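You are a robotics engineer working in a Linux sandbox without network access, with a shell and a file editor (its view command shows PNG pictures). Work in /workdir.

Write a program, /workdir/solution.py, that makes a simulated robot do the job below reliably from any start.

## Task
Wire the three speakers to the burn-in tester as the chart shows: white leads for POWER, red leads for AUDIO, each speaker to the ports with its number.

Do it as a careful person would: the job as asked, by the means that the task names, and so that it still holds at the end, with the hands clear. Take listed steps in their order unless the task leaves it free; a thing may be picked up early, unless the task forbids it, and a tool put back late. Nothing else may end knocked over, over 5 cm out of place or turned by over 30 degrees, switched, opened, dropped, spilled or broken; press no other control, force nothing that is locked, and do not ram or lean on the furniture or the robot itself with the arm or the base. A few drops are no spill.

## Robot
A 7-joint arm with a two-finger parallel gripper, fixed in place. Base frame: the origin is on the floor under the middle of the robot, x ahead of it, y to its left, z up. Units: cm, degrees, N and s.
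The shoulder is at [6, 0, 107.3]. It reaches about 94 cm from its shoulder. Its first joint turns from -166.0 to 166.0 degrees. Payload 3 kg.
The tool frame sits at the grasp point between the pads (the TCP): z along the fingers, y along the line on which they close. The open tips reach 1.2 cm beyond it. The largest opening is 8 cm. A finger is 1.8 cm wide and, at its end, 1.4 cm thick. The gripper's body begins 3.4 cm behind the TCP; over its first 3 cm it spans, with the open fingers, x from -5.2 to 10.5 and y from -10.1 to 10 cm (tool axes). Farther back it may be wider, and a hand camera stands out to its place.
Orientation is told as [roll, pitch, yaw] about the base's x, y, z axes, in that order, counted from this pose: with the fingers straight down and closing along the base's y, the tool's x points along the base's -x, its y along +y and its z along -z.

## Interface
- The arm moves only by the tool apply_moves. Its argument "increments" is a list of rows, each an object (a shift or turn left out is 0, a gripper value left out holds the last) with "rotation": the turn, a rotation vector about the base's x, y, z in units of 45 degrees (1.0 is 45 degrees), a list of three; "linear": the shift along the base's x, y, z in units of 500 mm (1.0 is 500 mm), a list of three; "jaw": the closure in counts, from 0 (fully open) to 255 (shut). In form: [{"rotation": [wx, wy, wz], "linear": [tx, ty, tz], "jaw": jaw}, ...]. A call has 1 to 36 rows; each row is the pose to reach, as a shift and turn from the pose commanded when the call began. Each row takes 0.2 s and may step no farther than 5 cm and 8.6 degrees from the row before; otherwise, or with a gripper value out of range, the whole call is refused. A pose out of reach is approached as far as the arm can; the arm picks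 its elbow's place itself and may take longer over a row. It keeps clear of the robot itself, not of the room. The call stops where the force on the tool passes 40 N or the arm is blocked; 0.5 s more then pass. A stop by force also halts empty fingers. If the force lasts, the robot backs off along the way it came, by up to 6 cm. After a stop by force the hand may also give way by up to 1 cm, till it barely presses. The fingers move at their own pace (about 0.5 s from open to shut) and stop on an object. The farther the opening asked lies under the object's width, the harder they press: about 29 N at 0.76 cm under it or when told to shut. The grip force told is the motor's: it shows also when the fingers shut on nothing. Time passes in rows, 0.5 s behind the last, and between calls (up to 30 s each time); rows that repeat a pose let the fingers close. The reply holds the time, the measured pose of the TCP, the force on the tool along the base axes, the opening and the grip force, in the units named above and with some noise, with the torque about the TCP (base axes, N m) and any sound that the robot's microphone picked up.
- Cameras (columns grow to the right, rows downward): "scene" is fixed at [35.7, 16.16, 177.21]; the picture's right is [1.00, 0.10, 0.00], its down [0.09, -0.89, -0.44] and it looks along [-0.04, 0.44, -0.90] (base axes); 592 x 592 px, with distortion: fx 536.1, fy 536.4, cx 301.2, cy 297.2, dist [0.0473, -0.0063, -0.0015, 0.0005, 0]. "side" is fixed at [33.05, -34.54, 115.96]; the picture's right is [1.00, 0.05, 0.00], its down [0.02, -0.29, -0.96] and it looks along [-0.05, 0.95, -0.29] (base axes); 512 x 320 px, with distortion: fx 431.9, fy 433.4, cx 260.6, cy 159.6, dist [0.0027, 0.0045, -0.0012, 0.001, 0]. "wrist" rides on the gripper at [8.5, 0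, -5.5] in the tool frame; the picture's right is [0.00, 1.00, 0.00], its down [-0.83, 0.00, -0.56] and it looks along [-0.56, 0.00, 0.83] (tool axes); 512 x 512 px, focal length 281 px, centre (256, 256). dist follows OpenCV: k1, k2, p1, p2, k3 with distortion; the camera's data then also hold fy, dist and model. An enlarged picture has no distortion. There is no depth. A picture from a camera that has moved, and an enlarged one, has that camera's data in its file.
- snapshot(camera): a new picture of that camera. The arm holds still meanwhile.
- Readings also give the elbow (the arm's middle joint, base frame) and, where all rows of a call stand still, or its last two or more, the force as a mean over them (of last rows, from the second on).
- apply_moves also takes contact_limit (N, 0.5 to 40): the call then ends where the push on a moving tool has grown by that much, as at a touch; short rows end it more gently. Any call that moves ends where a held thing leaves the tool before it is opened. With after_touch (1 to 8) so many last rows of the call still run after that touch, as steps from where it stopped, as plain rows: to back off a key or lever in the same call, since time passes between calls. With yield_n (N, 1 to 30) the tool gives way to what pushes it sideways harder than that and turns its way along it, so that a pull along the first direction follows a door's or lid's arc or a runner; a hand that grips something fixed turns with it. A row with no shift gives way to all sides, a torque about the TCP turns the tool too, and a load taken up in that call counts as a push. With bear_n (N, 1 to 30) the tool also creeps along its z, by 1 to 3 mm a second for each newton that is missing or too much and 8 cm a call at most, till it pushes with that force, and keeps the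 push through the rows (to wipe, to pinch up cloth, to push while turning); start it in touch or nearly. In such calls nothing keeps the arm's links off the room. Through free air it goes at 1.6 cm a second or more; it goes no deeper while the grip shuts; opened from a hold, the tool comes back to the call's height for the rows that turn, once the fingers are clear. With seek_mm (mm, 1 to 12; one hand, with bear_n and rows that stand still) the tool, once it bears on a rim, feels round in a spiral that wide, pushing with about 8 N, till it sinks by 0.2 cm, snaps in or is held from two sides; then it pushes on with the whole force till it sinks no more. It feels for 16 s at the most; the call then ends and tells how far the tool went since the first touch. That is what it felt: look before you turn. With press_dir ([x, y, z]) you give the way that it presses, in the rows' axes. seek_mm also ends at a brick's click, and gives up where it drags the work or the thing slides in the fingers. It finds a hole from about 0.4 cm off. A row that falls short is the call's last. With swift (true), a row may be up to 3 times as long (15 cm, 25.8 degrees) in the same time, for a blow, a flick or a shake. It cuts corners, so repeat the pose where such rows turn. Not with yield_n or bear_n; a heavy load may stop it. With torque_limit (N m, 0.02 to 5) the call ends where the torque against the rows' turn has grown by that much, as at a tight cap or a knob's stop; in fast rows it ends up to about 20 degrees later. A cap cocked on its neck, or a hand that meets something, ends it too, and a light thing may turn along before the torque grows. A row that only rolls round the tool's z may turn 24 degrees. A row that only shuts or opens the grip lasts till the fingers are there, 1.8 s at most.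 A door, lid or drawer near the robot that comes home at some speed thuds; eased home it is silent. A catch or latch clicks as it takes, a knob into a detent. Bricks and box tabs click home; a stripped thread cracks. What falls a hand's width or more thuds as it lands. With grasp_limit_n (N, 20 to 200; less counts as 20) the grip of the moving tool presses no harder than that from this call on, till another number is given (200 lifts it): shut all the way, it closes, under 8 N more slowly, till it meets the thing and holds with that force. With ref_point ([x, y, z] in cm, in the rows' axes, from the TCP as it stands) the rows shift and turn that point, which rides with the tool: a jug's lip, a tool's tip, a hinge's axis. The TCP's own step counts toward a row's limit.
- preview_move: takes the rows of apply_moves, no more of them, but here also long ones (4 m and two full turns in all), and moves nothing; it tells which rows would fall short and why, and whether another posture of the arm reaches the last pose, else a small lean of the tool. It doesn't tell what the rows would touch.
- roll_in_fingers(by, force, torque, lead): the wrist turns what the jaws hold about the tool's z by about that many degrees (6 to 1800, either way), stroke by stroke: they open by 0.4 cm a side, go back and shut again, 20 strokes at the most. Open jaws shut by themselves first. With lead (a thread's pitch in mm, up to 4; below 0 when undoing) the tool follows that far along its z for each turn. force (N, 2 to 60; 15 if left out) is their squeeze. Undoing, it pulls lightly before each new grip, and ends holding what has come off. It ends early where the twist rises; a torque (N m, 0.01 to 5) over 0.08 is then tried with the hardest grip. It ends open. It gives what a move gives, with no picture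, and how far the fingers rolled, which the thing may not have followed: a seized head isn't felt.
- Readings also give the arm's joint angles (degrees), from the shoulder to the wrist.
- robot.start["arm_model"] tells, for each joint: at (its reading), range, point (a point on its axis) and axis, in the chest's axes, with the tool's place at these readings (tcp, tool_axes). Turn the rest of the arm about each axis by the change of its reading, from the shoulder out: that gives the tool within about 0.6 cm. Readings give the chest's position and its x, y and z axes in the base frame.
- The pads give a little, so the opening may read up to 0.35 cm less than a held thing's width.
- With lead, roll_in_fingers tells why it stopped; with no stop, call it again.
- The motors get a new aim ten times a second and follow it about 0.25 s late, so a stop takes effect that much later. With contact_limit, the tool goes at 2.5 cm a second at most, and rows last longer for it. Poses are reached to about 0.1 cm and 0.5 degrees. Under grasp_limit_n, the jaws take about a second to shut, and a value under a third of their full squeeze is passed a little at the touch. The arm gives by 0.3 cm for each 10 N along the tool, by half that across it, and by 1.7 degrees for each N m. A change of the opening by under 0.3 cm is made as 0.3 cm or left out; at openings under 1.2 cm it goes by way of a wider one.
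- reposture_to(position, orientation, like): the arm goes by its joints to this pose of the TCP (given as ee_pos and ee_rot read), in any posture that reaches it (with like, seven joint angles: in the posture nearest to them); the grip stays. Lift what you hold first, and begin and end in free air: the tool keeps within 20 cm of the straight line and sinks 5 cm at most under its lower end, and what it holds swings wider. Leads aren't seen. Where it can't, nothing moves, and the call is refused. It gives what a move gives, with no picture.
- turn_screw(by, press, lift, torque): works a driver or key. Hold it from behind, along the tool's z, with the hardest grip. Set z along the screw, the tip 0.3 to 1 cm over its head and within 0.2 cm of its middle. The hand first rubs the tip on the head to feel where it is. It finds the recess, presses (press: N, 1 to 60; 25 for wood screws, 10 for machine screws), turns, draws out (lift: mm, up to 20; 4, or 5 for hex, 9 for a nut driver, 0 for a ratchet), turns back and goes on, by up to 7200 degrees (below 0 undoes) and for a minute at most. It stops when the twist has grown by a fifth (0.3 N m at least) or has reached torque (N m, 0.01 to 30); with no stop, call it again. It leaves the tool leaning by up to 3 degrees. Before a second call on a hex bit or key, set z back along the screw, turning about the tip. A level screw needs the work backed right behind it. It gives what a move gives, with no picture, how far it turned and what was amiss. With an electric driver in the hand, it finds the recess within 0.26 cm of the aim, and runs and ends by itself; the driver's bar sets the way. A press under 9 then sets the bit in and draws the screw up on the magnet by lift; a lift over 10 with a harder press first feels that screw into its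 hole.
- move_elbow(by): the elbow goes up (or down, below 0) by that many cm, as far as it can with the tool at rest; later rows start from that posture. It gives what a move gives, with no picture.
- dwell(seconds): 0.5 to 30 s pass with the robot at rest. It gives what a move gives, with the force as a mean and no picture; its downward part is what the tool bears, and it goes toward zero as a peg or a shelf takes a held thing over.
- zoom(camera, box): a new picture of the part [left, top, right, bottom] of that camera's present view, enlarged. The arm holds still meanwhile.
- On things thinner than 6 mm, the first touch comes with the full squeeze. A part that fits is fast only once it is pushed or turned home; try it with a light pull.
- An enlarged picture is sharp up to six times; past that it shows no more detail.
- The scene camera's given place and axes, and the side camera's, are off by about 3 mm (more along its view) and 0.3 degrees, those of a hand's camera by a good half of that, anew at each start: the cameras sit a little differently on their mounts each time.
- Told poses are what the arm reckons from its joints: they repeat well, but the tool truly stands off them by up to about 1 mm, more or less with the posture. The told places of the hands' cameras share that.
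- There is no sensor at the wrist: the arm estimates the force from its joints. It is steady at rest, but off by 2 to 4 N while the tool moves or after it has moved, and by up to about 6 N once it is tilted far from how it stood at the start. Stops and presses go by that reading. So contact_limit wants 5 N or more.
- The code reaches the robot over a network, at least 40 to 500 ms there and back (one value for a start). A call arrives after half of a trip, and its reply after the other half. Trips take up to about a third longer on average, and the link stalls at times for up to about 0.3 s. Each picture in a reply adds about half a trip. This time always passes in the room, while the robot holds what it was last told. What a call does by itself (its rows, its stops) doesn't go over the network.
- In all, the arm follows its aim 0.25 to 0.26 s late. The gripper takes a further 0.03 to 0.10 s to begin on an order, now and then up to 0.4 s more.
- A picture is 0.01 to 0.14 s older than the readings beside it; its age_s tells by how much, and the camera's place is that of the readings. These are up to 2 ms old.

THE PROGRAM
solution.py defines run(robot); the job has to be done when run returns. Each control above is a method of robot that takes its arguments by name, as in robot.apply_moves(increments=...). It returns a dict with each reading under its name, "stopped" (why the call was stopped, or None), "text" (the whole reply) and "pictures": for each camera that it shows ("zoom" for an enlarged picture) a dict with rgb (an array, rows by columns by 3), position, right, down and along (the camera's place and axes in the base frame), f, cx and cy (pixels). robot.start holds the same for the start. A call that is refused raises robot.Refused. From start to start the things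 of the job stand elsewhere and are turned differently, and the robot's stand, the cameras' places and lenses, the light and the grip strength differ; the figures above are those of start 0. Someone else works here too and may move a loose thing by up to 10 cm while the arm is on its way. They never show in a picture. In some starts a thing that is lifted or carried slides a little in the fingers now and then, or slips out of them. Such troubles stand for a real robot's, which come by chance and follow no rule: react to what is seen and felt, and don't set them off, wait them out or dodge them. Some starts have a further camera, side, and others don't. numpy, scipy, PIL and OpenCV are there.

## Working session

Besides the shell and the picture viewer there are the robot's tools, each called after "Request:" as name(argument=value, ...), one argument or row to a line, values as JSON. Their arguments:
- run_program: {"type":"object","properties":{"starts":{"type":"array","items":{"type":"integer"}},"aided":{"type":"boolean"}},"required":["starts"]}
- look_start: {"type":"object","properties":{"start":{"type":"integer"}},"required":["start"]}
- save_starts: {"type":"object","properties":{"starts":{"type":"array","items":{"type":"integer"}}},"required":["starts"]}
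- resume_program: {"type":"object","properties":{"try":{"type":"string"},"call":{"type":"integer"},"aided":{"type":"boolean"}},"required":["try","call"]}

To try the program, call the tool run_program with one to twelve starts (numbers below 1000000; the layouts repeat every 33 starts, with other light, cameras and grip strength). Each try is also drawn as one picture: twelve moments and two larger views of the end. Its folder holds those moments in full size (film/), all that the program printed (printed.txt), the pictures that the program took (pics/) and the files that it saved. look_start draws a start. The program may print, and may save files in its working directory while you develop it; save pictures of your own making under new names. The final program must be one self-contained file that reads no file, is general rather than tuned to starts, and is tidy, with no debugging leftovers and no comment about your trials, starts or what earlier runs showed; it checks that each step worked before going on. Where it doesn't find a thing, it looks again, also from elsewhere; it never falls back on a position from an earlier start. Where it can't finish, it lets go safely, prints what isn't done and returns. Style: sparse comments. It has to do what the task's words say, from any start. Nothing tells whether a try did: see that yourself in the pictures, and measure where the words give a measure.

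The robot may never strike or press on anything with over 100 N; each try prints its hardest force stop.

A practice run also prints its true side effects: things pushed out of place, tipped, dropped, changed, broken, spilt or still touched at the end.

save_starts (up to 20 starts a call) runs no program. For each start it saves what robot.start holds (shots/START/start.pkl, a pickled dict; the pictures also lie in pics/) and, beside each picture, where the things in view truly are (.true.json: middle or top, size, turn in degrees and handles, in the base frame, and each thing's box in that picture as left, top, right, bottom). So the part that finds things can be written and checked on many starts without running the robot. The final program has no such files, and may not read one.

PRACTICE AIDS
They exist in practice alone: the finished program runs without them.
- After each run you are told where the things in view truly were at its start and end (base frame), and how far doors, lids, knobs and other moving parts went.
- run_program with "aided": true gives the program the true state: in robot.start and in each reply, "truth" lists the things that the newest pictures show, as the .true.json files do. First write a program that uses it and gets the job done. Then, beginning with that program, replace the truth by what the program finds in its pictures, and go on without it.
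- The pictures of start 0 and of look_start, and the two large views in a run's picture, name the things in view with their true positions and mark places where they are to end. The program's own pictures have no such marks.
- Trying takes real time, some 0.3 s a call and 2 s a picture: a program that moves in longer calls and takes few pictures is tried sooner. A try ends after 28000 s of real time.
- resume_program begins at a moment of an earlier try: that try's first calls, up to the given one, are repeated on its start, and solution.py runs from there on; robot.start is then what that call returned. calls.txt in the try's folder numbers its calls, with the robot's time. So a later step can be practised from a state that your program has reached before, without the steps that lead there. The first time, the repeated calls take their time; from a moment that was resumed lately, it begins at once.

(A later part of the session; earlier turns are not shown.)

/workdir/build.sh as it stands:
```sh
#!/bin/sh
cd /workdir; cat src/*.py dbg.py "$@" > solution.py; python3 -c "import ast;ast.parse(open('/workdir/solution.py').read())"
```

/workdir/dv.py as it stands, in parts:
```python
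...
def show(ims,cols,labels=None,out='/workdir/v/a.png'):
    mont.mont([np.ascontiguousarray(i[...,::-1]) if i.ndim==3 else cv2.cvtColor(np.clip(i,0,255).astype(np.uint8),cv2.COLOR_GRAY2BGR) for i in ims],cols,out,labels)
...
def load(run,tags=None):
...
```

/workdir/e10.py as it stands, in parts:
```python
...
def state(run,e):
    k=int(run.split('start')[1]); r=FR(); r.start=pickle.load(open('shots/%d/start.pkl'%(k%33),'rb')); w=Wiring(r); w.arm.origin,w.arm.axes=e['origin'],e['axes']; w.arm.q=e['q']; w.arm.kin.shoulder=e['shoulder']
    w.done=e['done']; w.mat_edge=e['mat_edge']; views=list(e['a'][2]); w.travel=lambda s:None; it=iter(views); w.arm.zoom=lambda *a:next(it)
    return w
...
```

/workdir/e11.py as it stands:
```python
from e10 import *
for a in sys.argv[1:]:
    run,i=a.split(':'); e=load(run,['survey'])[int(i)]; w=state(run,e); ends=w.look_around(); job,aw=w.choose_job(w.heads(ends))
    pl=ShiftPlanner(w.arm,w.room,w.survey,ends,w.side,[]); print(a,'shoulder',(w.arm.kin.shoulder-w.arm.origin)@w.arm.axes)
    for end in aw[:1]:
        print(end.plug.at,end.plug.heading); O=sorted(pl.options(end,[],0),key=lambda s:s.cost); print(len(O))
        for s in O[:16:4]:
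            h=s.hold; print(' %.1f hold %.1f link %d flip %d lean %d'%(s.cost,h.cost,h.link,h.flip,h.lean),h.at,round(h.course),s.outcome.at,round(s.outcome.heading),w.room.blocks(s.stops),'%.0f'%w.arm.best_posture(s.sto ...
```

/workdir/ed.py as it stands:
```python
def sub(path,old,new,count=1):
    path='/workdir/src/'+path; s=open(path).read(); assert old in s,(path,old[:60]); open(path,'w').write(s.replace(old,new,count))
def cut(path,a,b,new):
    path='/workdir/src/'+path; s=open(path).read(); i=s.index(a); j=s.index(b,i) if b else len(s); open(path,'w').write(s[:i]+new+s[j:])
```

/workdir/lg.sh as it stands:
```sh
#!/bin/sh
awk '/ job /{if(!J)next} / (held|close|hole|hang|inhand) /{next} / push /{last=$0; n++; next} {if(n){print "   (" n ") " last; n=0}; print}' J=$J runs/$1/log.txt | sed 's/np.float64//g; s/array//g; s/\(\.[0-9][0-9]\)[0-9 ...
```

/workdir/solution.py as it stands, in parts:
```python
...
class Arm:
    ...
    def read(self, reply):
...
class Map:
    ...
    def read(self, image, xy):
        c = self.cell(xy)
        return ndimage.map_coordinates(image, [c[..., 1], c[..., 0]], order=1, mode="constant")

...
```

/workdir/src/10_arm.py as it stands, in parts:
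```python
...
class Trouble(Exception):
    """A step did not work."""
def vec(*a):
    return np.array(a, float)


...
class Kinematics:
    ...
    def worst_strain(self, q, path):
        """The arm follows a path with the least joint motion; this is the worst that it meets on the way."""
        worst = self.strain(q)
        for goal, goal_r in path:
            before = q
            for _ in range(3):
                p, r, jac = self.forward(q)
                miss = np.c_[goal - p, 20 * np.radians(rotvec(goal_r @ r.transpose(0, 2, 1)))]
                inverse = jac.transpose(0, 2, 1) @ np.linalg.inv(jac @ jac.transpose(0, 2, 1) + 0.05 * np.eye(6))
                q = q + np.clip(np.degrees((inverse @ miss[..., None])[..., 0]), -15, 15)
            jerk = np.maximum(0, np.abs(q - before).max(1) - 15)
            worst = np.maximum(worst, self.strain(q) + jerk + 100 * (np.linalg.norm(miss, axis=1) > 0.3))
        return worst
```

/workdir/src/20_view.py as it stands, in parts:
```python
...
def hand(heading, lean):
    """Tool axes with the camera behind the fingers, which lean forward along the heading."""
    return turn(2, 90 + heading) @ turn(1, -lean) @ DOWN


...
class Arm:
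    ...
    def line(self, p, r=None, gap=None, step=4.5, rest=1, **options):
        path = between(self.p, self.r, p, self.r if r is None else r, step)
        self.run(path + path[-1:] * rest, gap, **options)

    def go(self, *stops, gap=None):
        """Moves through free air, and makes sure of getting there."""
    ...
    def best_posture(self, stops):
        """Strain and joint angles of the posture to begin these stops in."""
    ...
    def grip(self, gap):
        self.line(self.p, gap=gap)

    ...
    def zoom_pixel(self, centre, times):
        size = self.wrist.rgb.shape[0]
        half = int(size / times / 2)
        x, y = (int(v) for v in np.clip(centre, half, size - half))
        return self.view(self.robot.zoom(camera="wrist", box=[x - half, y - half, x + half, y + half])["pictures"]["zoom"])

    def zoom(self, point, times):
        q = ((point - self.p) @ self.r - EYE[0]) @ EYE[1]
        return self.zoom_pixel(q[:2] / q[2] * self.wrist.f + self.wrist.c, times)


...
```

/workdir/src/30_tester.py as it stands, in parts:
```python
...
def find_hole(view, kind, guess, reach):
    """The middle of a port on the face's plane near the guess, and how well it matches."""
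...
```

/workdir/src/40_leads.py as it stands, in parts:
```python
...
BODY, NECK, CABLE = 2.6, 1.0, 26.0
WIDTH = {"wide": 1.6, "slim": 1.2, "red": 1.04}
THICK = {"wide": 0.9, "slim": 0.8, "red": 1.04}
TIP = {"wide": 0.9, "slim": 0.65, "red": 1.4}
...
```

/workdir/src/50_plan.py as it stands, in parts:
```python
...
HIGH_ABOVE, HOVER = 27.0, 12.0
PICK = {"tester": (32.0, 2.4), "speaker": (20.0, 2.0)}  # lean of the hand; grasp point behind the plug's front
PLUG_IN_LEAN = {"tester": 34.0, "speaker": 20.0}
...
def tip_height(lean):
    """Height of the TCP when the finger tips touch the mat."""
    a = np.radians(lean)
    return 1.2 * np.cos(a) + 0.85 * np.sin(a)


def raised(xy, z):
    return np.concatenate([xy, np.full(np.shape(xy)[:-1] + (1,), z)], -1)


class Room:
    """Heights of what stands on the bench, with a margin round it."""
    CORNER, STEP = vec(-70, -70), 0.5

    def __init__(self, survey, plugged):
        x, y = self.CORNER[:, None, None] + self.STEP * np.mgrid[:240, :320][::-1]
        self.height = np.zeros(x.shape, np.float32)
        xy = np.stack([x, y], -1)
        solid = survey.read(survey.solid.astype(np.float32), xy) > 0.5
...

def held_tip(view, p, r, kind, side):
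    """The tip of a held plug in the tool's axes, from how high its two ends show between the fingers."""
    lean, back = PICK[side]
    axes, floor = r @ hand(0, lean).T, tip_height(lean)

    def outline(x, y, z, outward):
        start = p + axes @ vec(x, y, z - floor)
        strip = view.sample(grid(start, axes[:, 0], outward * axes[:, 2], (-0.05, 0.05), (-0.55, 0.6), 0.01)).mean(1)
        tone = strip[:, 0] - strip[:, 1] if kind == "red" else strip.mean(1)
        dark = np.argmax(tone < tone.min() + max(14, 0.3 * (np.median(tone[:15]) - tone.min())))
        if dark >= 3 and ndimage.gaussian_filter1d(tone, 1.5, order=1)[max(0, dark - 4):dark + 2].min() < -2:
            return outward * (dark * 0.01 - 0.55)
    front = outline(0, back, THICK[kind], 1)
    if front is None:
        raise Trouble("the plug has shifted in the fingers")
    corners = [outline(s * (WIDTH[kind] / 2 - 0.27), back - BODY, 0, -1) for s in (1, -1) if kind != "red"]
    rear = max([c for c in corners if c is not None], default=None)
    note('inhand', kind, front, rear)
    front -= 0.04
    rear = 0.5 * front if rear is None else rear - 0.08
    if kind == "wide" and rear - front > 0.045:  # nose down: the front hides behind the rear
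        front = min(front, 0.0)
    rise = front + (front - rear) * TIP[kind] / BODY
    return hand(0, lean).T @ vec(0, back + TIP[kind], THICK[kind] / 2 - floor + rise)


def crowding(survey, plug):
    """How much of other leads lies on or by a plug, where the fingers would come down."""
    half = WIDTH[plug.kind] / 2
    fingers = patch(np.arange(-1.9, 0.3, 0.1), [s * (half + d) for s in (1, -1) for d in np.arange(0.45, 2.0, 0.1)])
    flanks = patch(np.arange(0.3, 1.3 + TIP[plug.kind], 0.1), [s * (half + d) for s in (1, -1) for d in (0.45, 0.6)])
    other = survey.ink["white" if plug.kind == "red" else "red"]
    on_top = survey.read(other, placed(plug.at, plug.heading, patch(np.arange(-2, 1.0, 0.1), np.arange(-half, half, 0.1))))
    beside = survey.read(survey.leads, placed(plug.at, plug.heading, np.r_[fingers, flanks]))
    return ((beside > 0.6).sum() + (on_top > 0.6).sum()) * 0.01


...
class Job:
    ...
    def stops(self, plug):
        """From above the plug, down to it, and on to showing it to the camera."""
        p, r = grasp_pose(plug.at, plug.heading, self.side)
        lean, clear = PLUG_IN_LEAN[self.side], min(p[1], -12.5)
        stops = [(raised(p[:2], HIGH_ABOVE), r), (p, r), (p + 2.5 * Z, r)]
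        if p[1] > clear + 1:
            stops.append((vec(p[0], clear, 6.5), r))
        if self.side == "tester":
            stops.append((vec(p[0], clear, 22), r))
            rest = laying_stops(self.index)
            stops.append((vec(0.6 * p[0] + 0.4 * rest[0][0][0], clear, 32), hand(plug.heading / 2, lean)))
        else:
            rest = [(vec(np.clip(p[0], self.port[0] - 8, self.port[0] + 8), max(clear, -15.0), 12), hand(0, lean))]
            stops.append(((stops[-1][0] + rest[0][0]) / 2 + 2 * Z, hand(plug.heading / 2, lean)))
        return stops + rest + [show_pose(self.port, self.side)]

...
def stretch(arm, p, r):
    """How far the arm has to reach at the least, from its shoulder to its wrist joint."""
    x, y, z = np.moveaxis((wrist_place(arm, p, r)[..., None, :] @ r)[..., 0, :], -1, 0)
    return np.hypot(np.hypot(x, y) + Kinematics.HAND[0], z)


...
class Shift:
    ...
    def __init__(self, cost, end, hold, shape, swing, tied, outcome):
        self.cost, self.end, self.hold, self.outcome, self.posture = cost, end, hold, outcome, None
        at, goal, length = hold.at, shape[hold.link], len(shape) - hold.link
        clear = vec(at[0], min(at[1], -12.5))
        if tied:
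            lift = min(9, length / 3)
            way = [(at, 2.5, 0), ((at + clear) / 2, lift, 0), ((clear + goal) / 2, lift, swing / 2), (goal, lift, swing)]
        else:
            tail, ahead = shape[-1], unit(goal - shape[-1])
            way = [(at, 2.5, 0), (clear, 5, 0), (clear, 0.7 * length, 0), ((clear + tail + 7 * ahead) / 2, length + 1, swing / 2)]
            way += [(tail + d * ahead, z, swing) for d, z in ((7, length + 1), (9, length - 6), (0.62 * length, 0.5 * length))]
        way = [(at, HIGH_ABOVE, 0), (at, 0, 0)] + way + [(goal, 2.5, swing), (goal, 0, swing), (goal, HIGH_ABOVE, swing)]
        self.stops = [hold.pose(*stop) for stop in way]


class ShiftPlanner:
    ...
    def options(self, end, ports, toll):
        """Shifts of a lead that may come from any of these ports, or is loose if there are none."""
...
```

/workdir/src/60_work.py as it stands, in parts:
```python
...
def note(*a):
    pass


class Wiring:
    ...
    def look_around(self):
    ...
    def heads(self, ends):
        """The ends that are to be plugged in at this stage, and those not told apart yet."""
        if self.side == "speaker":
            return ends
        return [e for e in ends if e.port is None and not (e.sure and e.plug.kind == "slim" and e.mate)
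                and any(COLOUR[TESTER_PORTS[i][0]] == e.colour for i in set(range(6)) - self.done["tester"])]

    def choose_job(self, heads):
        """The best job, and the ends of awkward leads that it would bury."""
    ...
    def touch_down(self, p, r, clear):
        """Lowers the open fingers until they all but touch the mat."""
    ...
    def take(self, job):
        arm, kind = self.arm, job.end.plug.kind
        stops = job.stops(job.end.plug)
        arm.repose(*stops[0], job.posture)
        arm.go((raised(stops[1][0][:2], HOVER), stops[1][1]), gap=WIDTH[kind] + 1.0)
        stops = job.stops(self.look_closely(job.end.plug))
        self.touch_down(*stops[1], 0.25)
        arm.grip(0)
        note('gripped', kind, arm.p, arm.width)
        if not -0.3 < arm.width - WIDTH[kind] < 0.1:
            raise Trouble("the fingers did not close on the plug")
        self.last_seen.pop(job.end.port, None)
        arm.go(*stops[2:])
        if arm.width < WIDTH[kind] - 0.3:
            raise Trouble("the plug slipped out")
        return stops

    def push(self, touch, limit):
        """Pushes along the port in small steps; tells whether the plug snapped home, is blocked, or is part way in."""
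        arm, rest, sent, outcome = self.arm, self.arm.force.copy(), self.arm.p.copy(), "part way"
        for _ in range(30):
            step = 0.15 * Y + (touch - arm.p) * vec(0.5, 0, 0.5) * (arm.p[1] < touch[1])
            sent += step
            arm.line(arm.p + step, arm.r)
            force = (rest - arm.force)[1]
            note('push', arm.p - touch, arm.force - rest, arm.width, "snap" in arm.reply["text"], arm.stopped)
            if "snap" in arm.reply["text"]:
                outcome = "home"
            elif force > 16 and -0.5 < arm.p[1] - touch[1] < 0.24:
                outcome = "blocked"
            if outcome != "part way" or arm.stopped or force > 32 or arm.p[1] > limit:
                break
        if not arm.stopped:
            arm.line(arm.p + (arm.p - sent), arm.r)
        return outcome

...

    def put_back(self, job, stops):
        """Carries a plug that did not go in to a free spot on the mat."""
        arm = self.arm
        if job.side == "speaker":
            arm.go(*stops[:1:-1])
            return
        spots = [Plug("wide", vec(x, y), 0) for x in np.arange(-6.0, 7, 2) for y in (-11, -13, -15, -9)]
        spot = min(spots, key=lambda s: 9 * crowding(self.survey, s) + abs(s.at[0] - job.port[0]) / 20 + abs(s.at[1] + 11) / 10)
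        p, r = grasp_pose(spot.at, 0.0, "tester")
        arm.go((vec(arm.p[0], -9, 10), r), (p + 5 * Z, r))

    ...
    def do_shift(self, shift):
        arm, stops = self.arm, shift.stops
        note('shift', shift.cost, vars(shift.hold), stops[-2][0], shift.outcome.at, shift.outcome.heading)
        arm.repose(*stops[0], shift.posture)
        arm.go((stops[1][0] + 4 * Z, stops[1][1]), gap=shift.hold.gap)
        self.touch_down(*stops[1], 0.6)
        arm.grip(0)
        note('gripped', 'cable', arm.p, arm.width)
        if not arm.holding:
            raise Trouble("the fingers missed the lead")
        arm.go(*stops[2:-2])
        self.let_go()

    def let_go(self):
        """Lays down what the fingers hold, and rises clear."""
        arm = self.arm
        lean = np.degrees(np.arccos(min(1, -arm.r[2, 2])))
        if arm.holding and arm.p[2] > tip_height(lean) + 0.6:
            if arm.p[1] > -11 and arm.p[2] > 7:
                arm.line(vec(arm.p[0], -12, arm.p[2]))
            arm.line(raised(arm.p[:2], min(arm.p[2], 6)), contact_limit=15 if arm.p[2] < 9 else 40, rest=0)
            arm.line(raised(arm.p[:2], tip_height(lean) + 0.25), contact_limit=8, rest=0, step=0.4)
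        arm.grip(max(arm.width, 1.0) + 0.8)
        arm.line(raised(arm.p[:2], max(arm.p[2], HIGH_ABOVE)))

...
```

```bash
cd /workdir && python3 - <<'E'
from ed import *
sub('50_plan.py','''class Room:''','''def nearer(xy):
    """The hand comes in high from the robot's side, which spares reach."""
    return vec(xy[0], min(xy[1], 0.75 * xy[1] - 5))


class Room:''')
sub('50_plan.py','''        stops = [(raised(p[:2], HIGH_ABOVE), r), (p, r), (p + 2.5 * Z, r)]''','''        stops = [(raised(nearer(p), HIGH_ABOVE), r), (raised(p[:2], HOVER), r), (p, r), (p + 2.5 * Z, r)]''')
sub('50_plan.py','''[(at, HIGH_ABOVE, 0), (at, 0, 0)]''','''[(nearer(at), HIGH_ABOVE, 0), (at, HOVER, 0), (at, 0, 0)]''')
sub('60_work.py','''        arm.go((raised(stops[1][0][:2], HOVER), stops[1][1]), gap=WIDTH[kind] + 1.0)''','''        arm.go(stops[1], gap=WIDTH[kind] + 1.0)''')
sub('60_work.py','''self.touch_down(*stops[1], 0.25)''','''self.touch_down(*stops[2], 0.25)''')
sub('60_work.py','''        arm.go(*stops[2:])''','''        arm.go(*stops[3:])''')
sub('60_work.py','''arm.go(*stops[:1:-1])''','''arm.go(*stops[:2:-1])''')
sub('60_work.py','''        arm.go((stops[1][0] + 4 * Z, stops[1][1]), gap=shift.hold.gap)
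        self.touch_down(*stops[1], 0.6)''','''        arm.go(stops[1], gap=shift.hold.gap)
        self.touch_down(*stops[2], 0.6)''')
sub('60_work.py','''arm.go(*stops[2:-2])''','''arm.go(*stops[3:-2])''')
sub('60_work.py','''        arm.line(raised(arm.p[:2], max(arm.p[2], HIGH_ABOVE)))''','''        arm.line(raised(arm.p[:2], max(arm.p[2], HOVER)))
        arm.line(raised(nearer(arm.p), max(arm.p[2], HIGH_ABOVE)))''')
E
python3 e11.py 015_start31:0; ./build.sh; ./lg.sh 015_start0 | sed -n '5,22p'; grep -A14 -B14 -E "^(352|408) " runs/015_start0/log.txt | cut -c1-110 | grep -vE "survey|job"
```

```text
015_start31:0 shoulder [ 29.   -58.58  33.11]
[-23.8    0.03] 72.7192885102225
28
 0.9 hold 0.0 link 0 flip 0 lean 0 [-23.8    0.03] 71 [-20. -15.] 90 False 106 9
 2.0 hold 1.2 link 0 flip 180 lean 0 [-23.8    0.03] 96 [-20. -15.] 90 False 110 17
 3.0 hold 0.0 link 0 flip 0 lean 0 [-23.8    0.03] 71 [  2.5 -19. ] 90 False 106 9
 15.3 hold 9.1 link 18 flip 0 lean 30 [-6.57 -4.8 ] 17 [  2.5 -19. ] 90 False 8 1
13 t40 survey w@[-23. -11.]:23 w@[-30. -4.]:19 w@[-29. -18.]:22 s@[8. -7.]:23 s@[2. -23.]:22 s@[1. -6.]:19 r@[-4. -2.]:24 r@[-0. -16.]:24 r@[20. -20.]:24 r@[1. -5.]:24 r@
24 t55 gripped red [0.6 -15.73 1.47] 0.90
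 18 45 t82 push [-0.04 1.89 -0.08] [-0.38 -24.82 4.6] 0.90 False None
46 t87 regrip 0.45
 11 57 t98 push [-0.02 9.49 -0.17] [2.07 -32.59 5.2] 0.54 False None
58 t98 pushed red tester 5 part way
59 t101 trouble the plug did not snap in None
60 t111 survey w@[-23. -11.]:21 w@[-29. -4.]:18 w@[-29. -18.]:24 s@[8. -7.]:21 s@[1. -23.]:24 s@[2. -6.]:18 r@[-4. -2.]:25 r@[0. -10.]:24 r@[26. -15.]:24 r@[20. -20.]:25 
71 t126 gripped red [25.78 -15.62 1.48] 0.86
 14 88 t149 push [-0.04 1.65 0.03] [1.2 -13.43 0.5] 0.86 True None
89 t150 pushed red tester 5 home
90 t156 survey w@[-23. -11.]:24 w@[-30. -4.]:17 s@[8. -7.]:24 w@[-29. -18.]:23 s@[2. -23.]:23 s@[2. -6.]:17 r5@[33. -9.]:30 r@[-4. -2.]:25 r@[20. -20.]:25 r@[31. -8.]:22 
98 t156 shift {cost: 1.26, at: [-22.7 , -10.98], heading: 95.13, lean: 0, gap: 3.0, goal: [-25.27, -14.05], swing: 0.0, end: None, outcome: {kind: red, at: [-25.27, -14.0
99 t171 gripped cable [-22.68 -11.06 1.17] 1.54
100 t180 survey w@[-25. -14.]:23 w@[-29. -4.]:19 w@[-29. -18.]:24 s@[1. -23.]:24 s@[4. -7.]:23 s@[1. -6.]:19 r@[-4. -2.]:24 r5@[33. -9.]:36 r@[21. -20.]:24 r@[31. -8.]:21
109 t194 gripped wide [-27.79 -18.17 1.43] 1.50
 8 120 t211 push [-0.05 0.79 0.] [-0.24 -8.77 3.1] 1.50 True None
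121 t212 pushed wide tester 0 home
338 t625 push [-0.08  0.55 -0.24] [-1.12 -3.12 -3.5 ] 0.90 False None
339 t626 push [-0.08  0.63 -0.24] [-0.55 -3.4  -3.1 ] 0.90 False None
340 t627 push [-0.08  0.68 -0.24] [-1.24 -7.22 -2.2 ] 0.90 False None
341 t628 push [-0.06  0.73 -0.25] [ 0.12 -9.4  -1.5 ] 0.90 False None
342 t629 push [-0.05  0.77 -0.25] [ -0.86 -12.52  -0.8 ] 0.90 False None
343 t630 push [-0.06  0.95 -0.17] [ -0.29 -12.52   0.2 ] 0.90 False None
344 t631 push [-0.06  0.95 -0.16] [ -0.2  -16.83   0.7 ] 0.90 False None
345 t632 push [-0.06  0.96 -0.16] [  0.25 -21.64   1.8 ] 0.90 False None
346 t632 push [-0.06  0.98 -0.15] [  0.48 -26.23   2.4 ] 0.90 False None
347 t634 push [-0.08  1.16 -0.15] [  0.06 -27.51   2.3 ] 0.90 False None
348 t634 push [-0.08  1.3  -0.14] [  0.49 -27.93   2.6 ] 0.90 False None
349 t635 push [-0.04  1.41 -0.14] [  0.56 -28.56   2.6 ] 0.90 False None
350 t636 push [-0.09  1.78 -0.17] [ -0.6  -22.35   2.5 ] 0.90 False None
351 t637 push [-0.06  1.98 -0.09] [  0.31 -20.43   2.  ] 0.90 False None
352 t642 regrip 0.54
353 t643 push [-0.03  9.09 -0.06] [ 0.1  -5.16  0.9 ] 0.54 False None
354 t644 push [-0.02  9.14 -0.07] [ -0.59 -10.26   0.4 ] 0.54 False None
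355 t645 push [-0.02  9.14 -0.1 ] [ -0.51 -12.02   1.8 ] 0.54 False None
356 t646 push [-0.03  9.18 -0.09] [ -0.49 -16.41   1.4 ] 0.54 False None
357 t647 push [-0.04  9.22 -0.08] [  0.17 -20.58   2.  ] 0.54 False None
358 t648 push [-0.03  9.27 -0.09] [  0.4  -23.76   2.8 ] 0.54 False None
359 t649 push [-0.04  9.35 -0.1 ] [ -0.3  -26.73   3.3 ] 0.54 False None
360 t650 push [-0.04  9.47 -0.14] [  0.28 -27.86   3.4 ] 0.58 False None
361 t651 push [-0.04  9.49 -0.15] [  0.58 -31.68   4.8 ] 0.58 False None
362 t652 push [-0.05  9.51 -0.15] [  1.02 -36.06   5.9 ] 0.58 False None
363 t653 pushed red speaker 5 part way
364 t658 trouble the plug did not snap in None
--
394 t744 push [-0.03  0.43 -0.02] [ 0.78 -0.63  0.2 ] 0.90 False None
395 t745 push [-0.05  0.46 -0.02] [ 0.66 -4.31  1.3 ] 0.90 False None
396 t746 push [-0.04  0.47 -0.01] [  0.55 -12.09   3.3 ] 0.90 False None
397 t747 push [-0.05  0.48 -0.02] [  0.79 -16.26   4.1 ] 0.90 False None
398 t748 push [-0.03  0.53 -0.12] [  0.8  -18.66   3.5 ] 0.90 False None
399 t749 push [-0.05  0.56 -0.27] [  0.09 -18.95   2.3 ] 0.90 False None
400 t750 push [-0.05  0.63 -0.31] [  1.16 -21.42   0.6 ] 0.90 False None
401 t751 push [-0.04  0.77 -0.44] [ -0.18 -21.5   -2.1 ] 0.90 False None
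402 t752 push [-0.03  0.99 -0.49] [ -0.32 -21.5   -2.8 ] 0.90 False None
403 t753 push [-0.04  1.1  -0.54] [ -0.47 -20.51  -2.8 ] 0.86 False None
404 t754 push [-0.05  1.25 -0.58] [  0.95 -20.36  -3.1 ] 0.90 False None
405 t755 push [-0.05  1.4  -0.62] [ -0.4  -19.31  -4.2 ] 0.90 False None
406 t756 push [-0.05  1.61 -0.66] [ -0.9  -18.11  -5.5 ] 0.90 False None
407 t757 push [-0.04  1.81 -0.71] [  0.29 -17.04  -5.9 ] 0.90 False None
408 t761 regrip 0.00
409 t761 pushed red speaker 5 lost
410 t762 trouble the plug did not snap in None
413 t767 shift {'cost': np.float64(1.3192851411109738), 'at': array([19.45, -5.08]), 'heading': np.float64(31.
414 t779 gripped cable [19.46 -5.13  1.18] 0.29
417 t793 close (array([0.02, 0.3 ]), 0)
418 t800 gripped red [18.69 -9.84  1.43] 0.90
419 t802 held red speaker
420 t802 inhand red 0.00 None
421 t804 hole [0.04 0.   0.04] 0.96
422 t807 push [ 0.07  0.   -0.01] [ 0.28  0.14 -0.6 ] 0.90 False None
```

```bash
cd /workdir && grep -E " (close|gripped|inhand|hole|regrip|pushed) " runs/015_start0/log.txt | grep -B1 -A4 "gripped red" | grep -v "^--" | cut -c1-70 | sed 's/array//' | paste -sd' ' | sed 's/ \([0-9]*\) t[0-9]* close/\n\1 close/g; s/ [0-9]* t[0-9]*//g'; sed -n '28,47p;423,436p' runs/015_start0/log.txt | cut -c1-70; python3 - <<'E'
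from dv import *
L=load('015_start0',['held','regrip','hole']); ims=[];lab=[]
for i,e in enumerate(L):
    if e['tag']=='regrip' or (e['tag']=='held' and e['a'][1]=='red'): ims.append(cv2.resize(e['a'][0].rgb,(280,280))); lab.append('%s %d'%(e['tag'],e['n']))
show(ims,5,lab)
E
```

```text
23 t48 close (([-0.39, -0.2 ]), 2) gripped red [  0.6  -15.73   1.47] 0.90 inhand red 0.07 None hole [0.   0.   0.04] 0.92 regrip 0.45 pushed red tester 5 part way
70 close (([0.54, 0.07]), 0) gripped red [ 25.78 -15.62   1.48] 0.86 inhand red -0.02 None hole [ 0.    0.   -0.02] 0.93 pushed red tester 5 home gripped cable [-22.68 -11.06   1.17] 1.54
147 close (([ 0.56, -0.01]), 1) gripped red [ 32.9  -15.84   1.42] 0.86 inhand red 0.02 None hole [0.02 0.   0.02] 0.93 regrip 0.48 pushed red tester 4 home
185 close (([0.06, 0.57]), 1) gripped red [-5.25 -4.03  1.45] 0.90 inhand red 0.00 None hole [0.02 0.   0.02] 0.93 pushed red tester 3 home
209 close (([-0.11, -0.03]), 1)
268 close (([ 0.44, -0.1 ]), 0) gripped red [ 20.31 -21.58   1.36] 0.90 inhand red 0.00 None hole [0.02 0.   0.  ] 0.96 pushed red speaker 3 home
291 close (([0.48, 0.04]), 0) gripped red [ 27.08 -16.72   1.38] 0.90 inhand red -0.03 None hole [0.02 0.   0.04] 0.96 pushed red speaker 4 home
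313 close (([-0.01,  0.04]), 0)
329 close (([0.37, 0.29]), 0) gripped red [32.45 -9.73  1.37] 0.90 inhand red 0.19 None hole [0.04 0.   0.04] 0.96 regrip 0.54 pushed red speaker 5 part way
386 close (([ 0.61, -0.02]), -1) gripped red [ 31.3  -16.48   1.37] 0.90 inhand red 0.14 None hole [0.02 0.   0.06] 0.96 regrip 0.00 pushed red speaker 5 lost
417 close (([0.02, 0.3 ]), 0) gripped red [18.69 -9.84  1.43] 0.90 inhand red 0.00 None hole [0.04 0.   0.04] 0.96 pushed red speaker 5 home
27 t62 hole [0.   0.   0.04] 0.92
28 t66 push [ 0.04  0.05 -0.04] [-0.21  0.21  0.  ] 0.86 False None
29 t67 push [ 0.01  0.21 -0.08] [-0.07 -0.35  0.  ] 0.86 False None
30 t68 push [ 0.01  0.3  -0.07] [-0.14 -0.28 -0.2 ] 0.86 False None
31 t69 push [-0.03  0.43 -0.11] [-0.07 -1.06 -0.8 ] 0.86 False None
32 t70 push [-0.03  0.55 -0.07] [-0.83 -3.96 -1.8 ] 0.86 False None
33 t71 push [-0.02  0.62 -0.06] [-0.54 -5.24 -1.5 ] 0.86 False None
34 t72 push [-0.01  0.85 -0.09] [-0.68 -5.94 -1.8 ] 0.86 False None
35 t73 push [-0.02  0.94 -0.07] [-0.68 -6.65 -1.7 ] 0.86 False None
36 t74 push [-0.02  0.94 -0.07] [ -0.43 -12.66   1.2 ] 0.86 False None
37 t75 push [-0.03  0.98 -0.07] [ -0.28 -15.49   1.8 ] 0.86 False None
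38 t76 push [-0.03  1.05 -0.06] [ -0.54 -19.17   2.6 ] 0.86 False None
39 t76 push [-0.03  1.06 -0.05] [ -1.17 -22.21   1.8 ] 0.86 False None
40 t78 push [-0.02  1.14 -0.05] [ -0.59 -23.48   2.2 ] 0.90 False None
41 t78 push [-0.04  1.37 -0.05] [ -0.39 -22.42   3.7 ] 0.90 False None
42 t79 push [-0.02  1.49 -0.06] [ -0.31 -23.34   4.  ] 0.90 False None
43 t80 push [-0.03  1.63 -0.03] [ -0.81 -22.84   3.3 ] 0.90 False None
44 t81 push [-0.03  1.68 -0.04] [ -0.58 -25.74   4.6 ] 0.90 False None
45 t82 push [-0.04  1.89 -0.08] [ -0.38 -24.82   4.6 ] 0.90 False None
46 t87 regrip 0.45
422 t807 push [ 0.07  0.   -0.01] [ 0.28  0.14 -0.6 ] 0.90 False None
423 t808 push [ 0.06  0.12 -0.01] [ 0.42  0.71 -0.2 ] 0.90 False None
424 t809 push [-0.    0.21 -0.06] [-0.28 -0.57 -1.  ] 0.90 False None
425 t810 push [-0.05  0.41 -0.07] [-1.76 -2.48 -1.6 ] 0.90 False None
426 t811 push [-0.03  0.5  -0.06] [-1.33 -3.47 -1.5 ] 0.90 False None
427 t812 push [-0.04  0.56 -0.06] [-1.45 -6.3  -1.  ] 0.90 False None
428 t813 push [-0.06  0.79 -0.06] [-1.39 -4.11 -2.2 ] 0.90 False None
429 t814 push [-0.07  0.89 -0.04] [-1.03 -6.16 -2.  ] 0.90 False None
430 t815 push [-0.07  0.94 -0.04] [-0.66 -9.76 -0.8 ] 0.90 False None
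431 t816 push [-0.06  1.   -0.05] [ -1.64 -11.89  -0.4 ] 0.90 False No
432 t817 push [-0.06  1.07 -0.05] [ -1.13 -15.35   0.3 ] 0.90 False No
433 t818 push [-0.07  1.1  -0.04] [ -0.98 -17.05   0.9 ] 0.90 False No
434 t819 push [-0.05  1.43 -0.07] [ -0.92 -14.15   0.2 ] 0.90 True Non
435 t820 pushed red speaker 5 home
```

View /workdir/v/a.png

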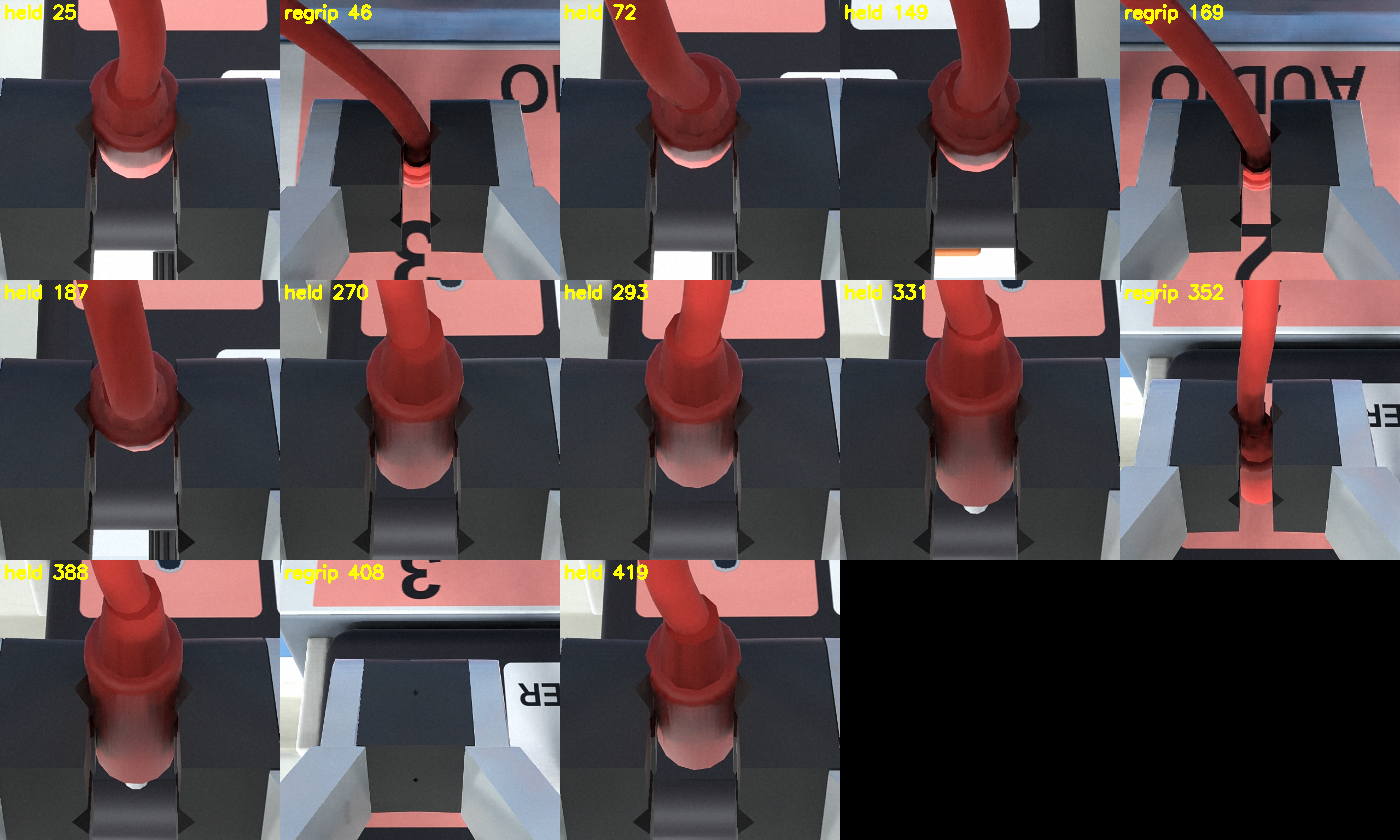

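```bash
cd /workdir && for x in "0 46" "0 169" "10 183" "14 62"; do set -- $x; echo "== $x"; awk -v n=$2 '$1>=n-7 && $1<n+13 && ($3=="push"||$3=="regrip"||$3=="pushed")' runs/015_start$1/log.txt | tr -d '[]' | awk '{if($3=="push")printf "(%s,%s|%.0f,%.0f) ",$5,$6,-$8,$9; else {printf "\n%s %s %s %s\n",$3,$4,$6,$7; if($3=="pushed")exit}}'; done; grep -h inhand runs/015_*/log.txt | awk '{print $4,$5,$6}' | sort | awk '{a[$1]=a[$1]" "$2"/"$3} END{for(k in a)print k,a[k]}' | sed 's/\/None//g'
```

```text
== 0 46
(1.06,-0.05|22,2) (1.14,-0.05|23,2) (1.37,-0.05|22,4) (1.49,-0.06|23,4) (1.63,-0.03|23,3) (1.68,-0.04|26,5) (1.89,-0.08|25,5) 
regrip 0.45  
(8.91,0.04|4,1) (8.92,0.04|10,2) (8.92,0.02|14,3) (8.92,0.01|18,4) (8.95,-0.01|22,4) (9.01,-0.04|25,4) (9.11,-0.07|26,5) (9.27,-0.13|26,5) (9.4,-0.15|25,5) (9.48,-0.17|28,4) (9.49,-0.17|33,5) 
pushed red 5 part
== 0 169
(1.11,-0.03|13,2) (1.14,-0.04|18,4) (1.21,-0.03|20,2) (1.23,-0.03|21,3) (1.46,-0.04|21,3) (1.64,-0.03|20,3) (1.78,-0.04|21,4) 
regrip 0.48  
(9.04,-0.03|4,1) (9.04,-0.03|10,2) (9.06,-0.05|14,3) (9.06,-0.05|18,2) (9.07,-0.07|22,3) (9.1,-0.09|24,3) (9.25,-0.11|24,3) (9.36,-0.15|26,3) (9.76,-0.1|18,0) 
pushed red 4 home
== 10 183
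(0.86,-0.01|24,-1) (0.91,-0.01|26,2) (0.97,-0.01|29,2) (1.13,-0.01|26,1) (1.31,0.01|27,1) (1.5,0.06|27,2) (1.82,0.07|22,2) 
regrip 0.42  
(9.11,0.01|4,-1) (9.12,0.|7,-0) (9.13,-0.01|14,1) (9.13,-0.03|17,2) (9.17,-0.04|21,2) 
pushed red 3 home
== 14 62
(1.08,-0.07|17,2) (1.18,-0.08|19,0) (1.23,-0.11|23,2) (1.42,-0.07|22,2) (1.5,-0.09|23,1) (1.64,-0.08|23,1) (1.91,-0.12|19,0) 
regrip 0.43  
(9.01,-0.06|3,0) (9.01,-0.07|10,1) (9.01,-0.07|14,2) (9.01,-0.08|17,2) (9.03,-0.11|24,2) (9.42,-0.05|16,0) 
pushed red 4 home
slim  -0.01/0.07 -0.02/-0.51 -0.02/-0.54 -0.02/0.05 -0.04/0.05 0.00/-0.49 0.00/0.10 0.01/0.10 0.03/0.11 0.04/0.15 0.06/-0.41 0.06/0.15 0.08/0.18 0.11/0.19 0.11/0.21 0.12/0.20 0.12/0.22 0.13/0.22
red  -0.01 -0.02 -0.03 -0.04 -0.06 -0.06 -0.11 0.00 0.00 0.00 0.00 0.00 0.00 0.00 0.00 0.01 0.01 0.02 0.03 0.03 0.05 0.05 0.05 0.06 0.06 0.06 0.06 0.07 0.07 0.07 0.07 0.08 0.08 0.11 0.11 0.11 0.12 0.14 0.14 0.19 0.19 0.30
wide  -0.15/-0.03 0.00/0.04 0.02/0.04 0.02/0.05 0.03/0.05 0.04/0.05 0.04/0.06 0.04/0.19 0.05/0.07 0.06/0.08 0.07/0.06 0.07/0.08 0.08/0.08 0.09/0.10 0.09/0.13 0.10/0.10 0.10/0.11 0.11/0.11 0.12/0.12 0.12/0.15 0.13/0.05 0.13/0.16 0.22/0.14
```

```bash
cd /workdir && python3 - <<'E'
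from ed import *
sub('50_plan.py','''def held_tip(view, p, r, kind, side):
    """The tip of a held plug in the tool's axes, from how high its two ends show between the fingers."""''','''def tip_rise(view, p, r, kind, side):
    """How far a held plug's tip stands above where it would if it lay level, from how its ends show between the fingers."""''')
cut('50_plan.py','    rear = max([c for c in corners','def crowding','''    rear = max([c for c in corners if c is not None and abs(c - front) < 0.3], default=None)
    note('inhand', kind, front, rear)
    front -= 0.04
    rear = min(0.5 * front, 0.06 - 0.7 * front) if rear is None else rear - 0.08
    if kind == "wide" and rear - front > 0.045:  # nose down: the front hides behind the rear
        front = min(front, 0.0)
    return front + (front - rear) * TIP[kind] / BODY


''')
cut('60_work.py','    def push(self','    def put_back(','''    def push(self, touch, level, rim, limit):
        """Pushes along the port in small steps; tells whether the plug snapped home, is blocked on the rim, or is part way in."""
        arm, rest, sent, outcome = self.arm, self.arm.force.copy(), self.arm.p.copy(), "part way"
        for _ in range(30):
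            depth, step, load = arm.p[1] - touch[1], 0.15 * Y, arm.force - rest
            if depth < 0:
                step = step + (touch - arm.p) * vec(0.5, 0, 0.5)
            elif depth > rim and load[1] < -10:
                step = step + load * vec(0.01, 0, 0.015)
            if depth > rim and level > arm.p[2] + 0.05:
                step = step + min(level - arm.p[2], 0.12) * Z
            sent += step
            arm.line(arm.p + step, arm.r)
            force = (rest - arm.force)[1]
            note('push', arm.p - touch, arm.force - rest, arm.width, "snap" in arm.reply["text"], arm.stopped)
            if "snap" in arm.reply["text"]:
                outcome = "home"
            elif force > 16 and arm.p[1] - touch[1] < rim:
                outcome = "blocked"
            if outcome != "part way" or arm.stopped or force > 33 or arm.p[1] > limit:
                break
        if not arm.stopped:
            arm.line(arm.p + (arm.p - sent), arm.r)
        return outcome

    def push_from_behind(self, hole, kind, limit):
        """A stiff plug slides in the fingers, so they take it by the neck and push on its shoulders."""
        arm, r = self.arm, self.arm.r
        arm.grip(WIDTH[kind] + 0.5)
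        behind = hole - (BODY + 0.6 * TIP[kind]) * Y - r @ vec(-0.9, 0, 1.2) - 0.25 * Z
        arm.go((vec(hole[0], behind[1], arm.p[2]), r), (behind, r))
        arm.grip(0)
        note('regrip', arm.zoom_pixel((256, 352), 4), arm.width)
        return self.push(behind - Y, behind[2] + 0.12, 0, limit) if arm.holding else "lost"

    def plug_in(self, job):
        arm, kind = self.arm, job.end.plug.kind
        r, limit = hand(0, PLUG_IN_LEAN[job.side]), -2.1 if job.side == "tester" else -1.6
        lean, back = PICK[job.side]
        view = arm.zoom_pixel((256, 352), 6)
        note('held', view, kind, job.side)
        rise = tip_rise(view, arm.p, arm.r, kind, job.side)
        tip = r @ hand(0, lean).T @ vec(0, back + TIP[kind], THICK[kind] / 2 - tip_height(lean) + rise)
        arm.go((job.port + vec(0, -5.5, -0.3), r))
        view = arm.zoom(job.port, 5)
        hole, score = find_hole(view, kind, job.port, 0.3)
        note('hole', view, hole - job.port, score)
        if score < 0.7:
            hole = job.port
        for aside, up in ((0, 0), (0, 0.17), (0, -0.17), (0.17, 0), (-0.17, 0), (0, 0.34), (0, -0.34)):
            touch = hole - tip + vec(aside, 0, up)
            arm.go((vec(arm.p[0], min(arm.p[1], touch[1] - 0.6), arm.p[2]), r), (touch - 0.6 * Y, r))
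            arm.line(touch - 0.15 * Y, r)
            outcome = self.push(touch, (hole - tip)[2] + rise - 0.08, 0.62 if kind == "red" else 0.24, limit)
            if outcome != "blocked":
                break
            note('retry')
        if outcome == "part way":
            outcome = self.push_from_behind(hole, kind, limit)
        note('pushed', kind, job.side, job.index, outcome)
        if outcome != "home":
            arm.go((arm.p - 3.5 * Y, r))
            raise Trouble("the plug did not snap in")
        arm.grip(WIDTH[kind] + 0.8)
        self.done[job.side].add(job.index)
        arm.go((arm.p + vec(0, -0.6, 2), r), (vec(arm.p[0], -6, arm.p[2] + 8), r), (vec(arm.p[0], -10, HIGH_ABOVE), r))

''')
E
cat > e12.py <<'E'
from e10 import *
e=load('015_start31',['survey'])[0]; w=state('015_start31',e); ends=w.look_around(); job,aw=w.choose_job(w.heads(ends))
pl=ShiftPlanner(w.arm,w.room,w.survey,ends,w.side,[]); s=sorted(pl.options(aw[0],[],0),key=lambda s:s.cost)[0]
for k in range(2,len(s.stops)+1): print(s.stops[k-1][0],'%.0f'%w.arm.best_posture(s.stops[:k])[0],stretch(w.arm,*s.stops[k-1]).round(1))
E
python3 e12.py
```

```text
[-23.8    0.03  13.2 ] 3 70.1
[-23.8    0.03   1.2 ] 9 71.0
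[-23.8    0.03   3.7 ] 9 70.6
[-23.8 -12.5   6.2] 106 61.6
[-23.8 -12.5  22.9] 106 62.2
[-10.4  -13.75  33.2 ] 106 55.0
[  3.  -15.   33.2] 106 46.8
[  1.  -15.   26.2] 106 45.2
[ -9.22 -15.    16.7 ] 106 49.4
[-20.  -15.    3.7] 106 57.4
[-20.  -15.    1.2] 106 57.9
[-20.  -15.   28.2] 106 58.9
```

```bash
cd /workdir && sed -i 's/for _ in range(3):\n                p, r, jac/X/; s/100 \* (np.linalg.norm(miss, axis=1) > 0.3)/100 * (np.linalg.norm(miss, axis=1) > 0.6)/' src/10_arm.py && python3 - <<'E'
from ed import *
sub('10_arm.py','''            for _ in range(3):
                p, r, jac''','''            for _ in range(4):
                p, r, jac''')
E
python3 e12.py | tail -1; ./build.sh; python3 -c "import ast;ast.parse(open('solution.py').read())"; python3 -m pyflakes solution.py 2>/dev/null | head
```

```text
[-20.  -15.   28.2] 9 58.9
```

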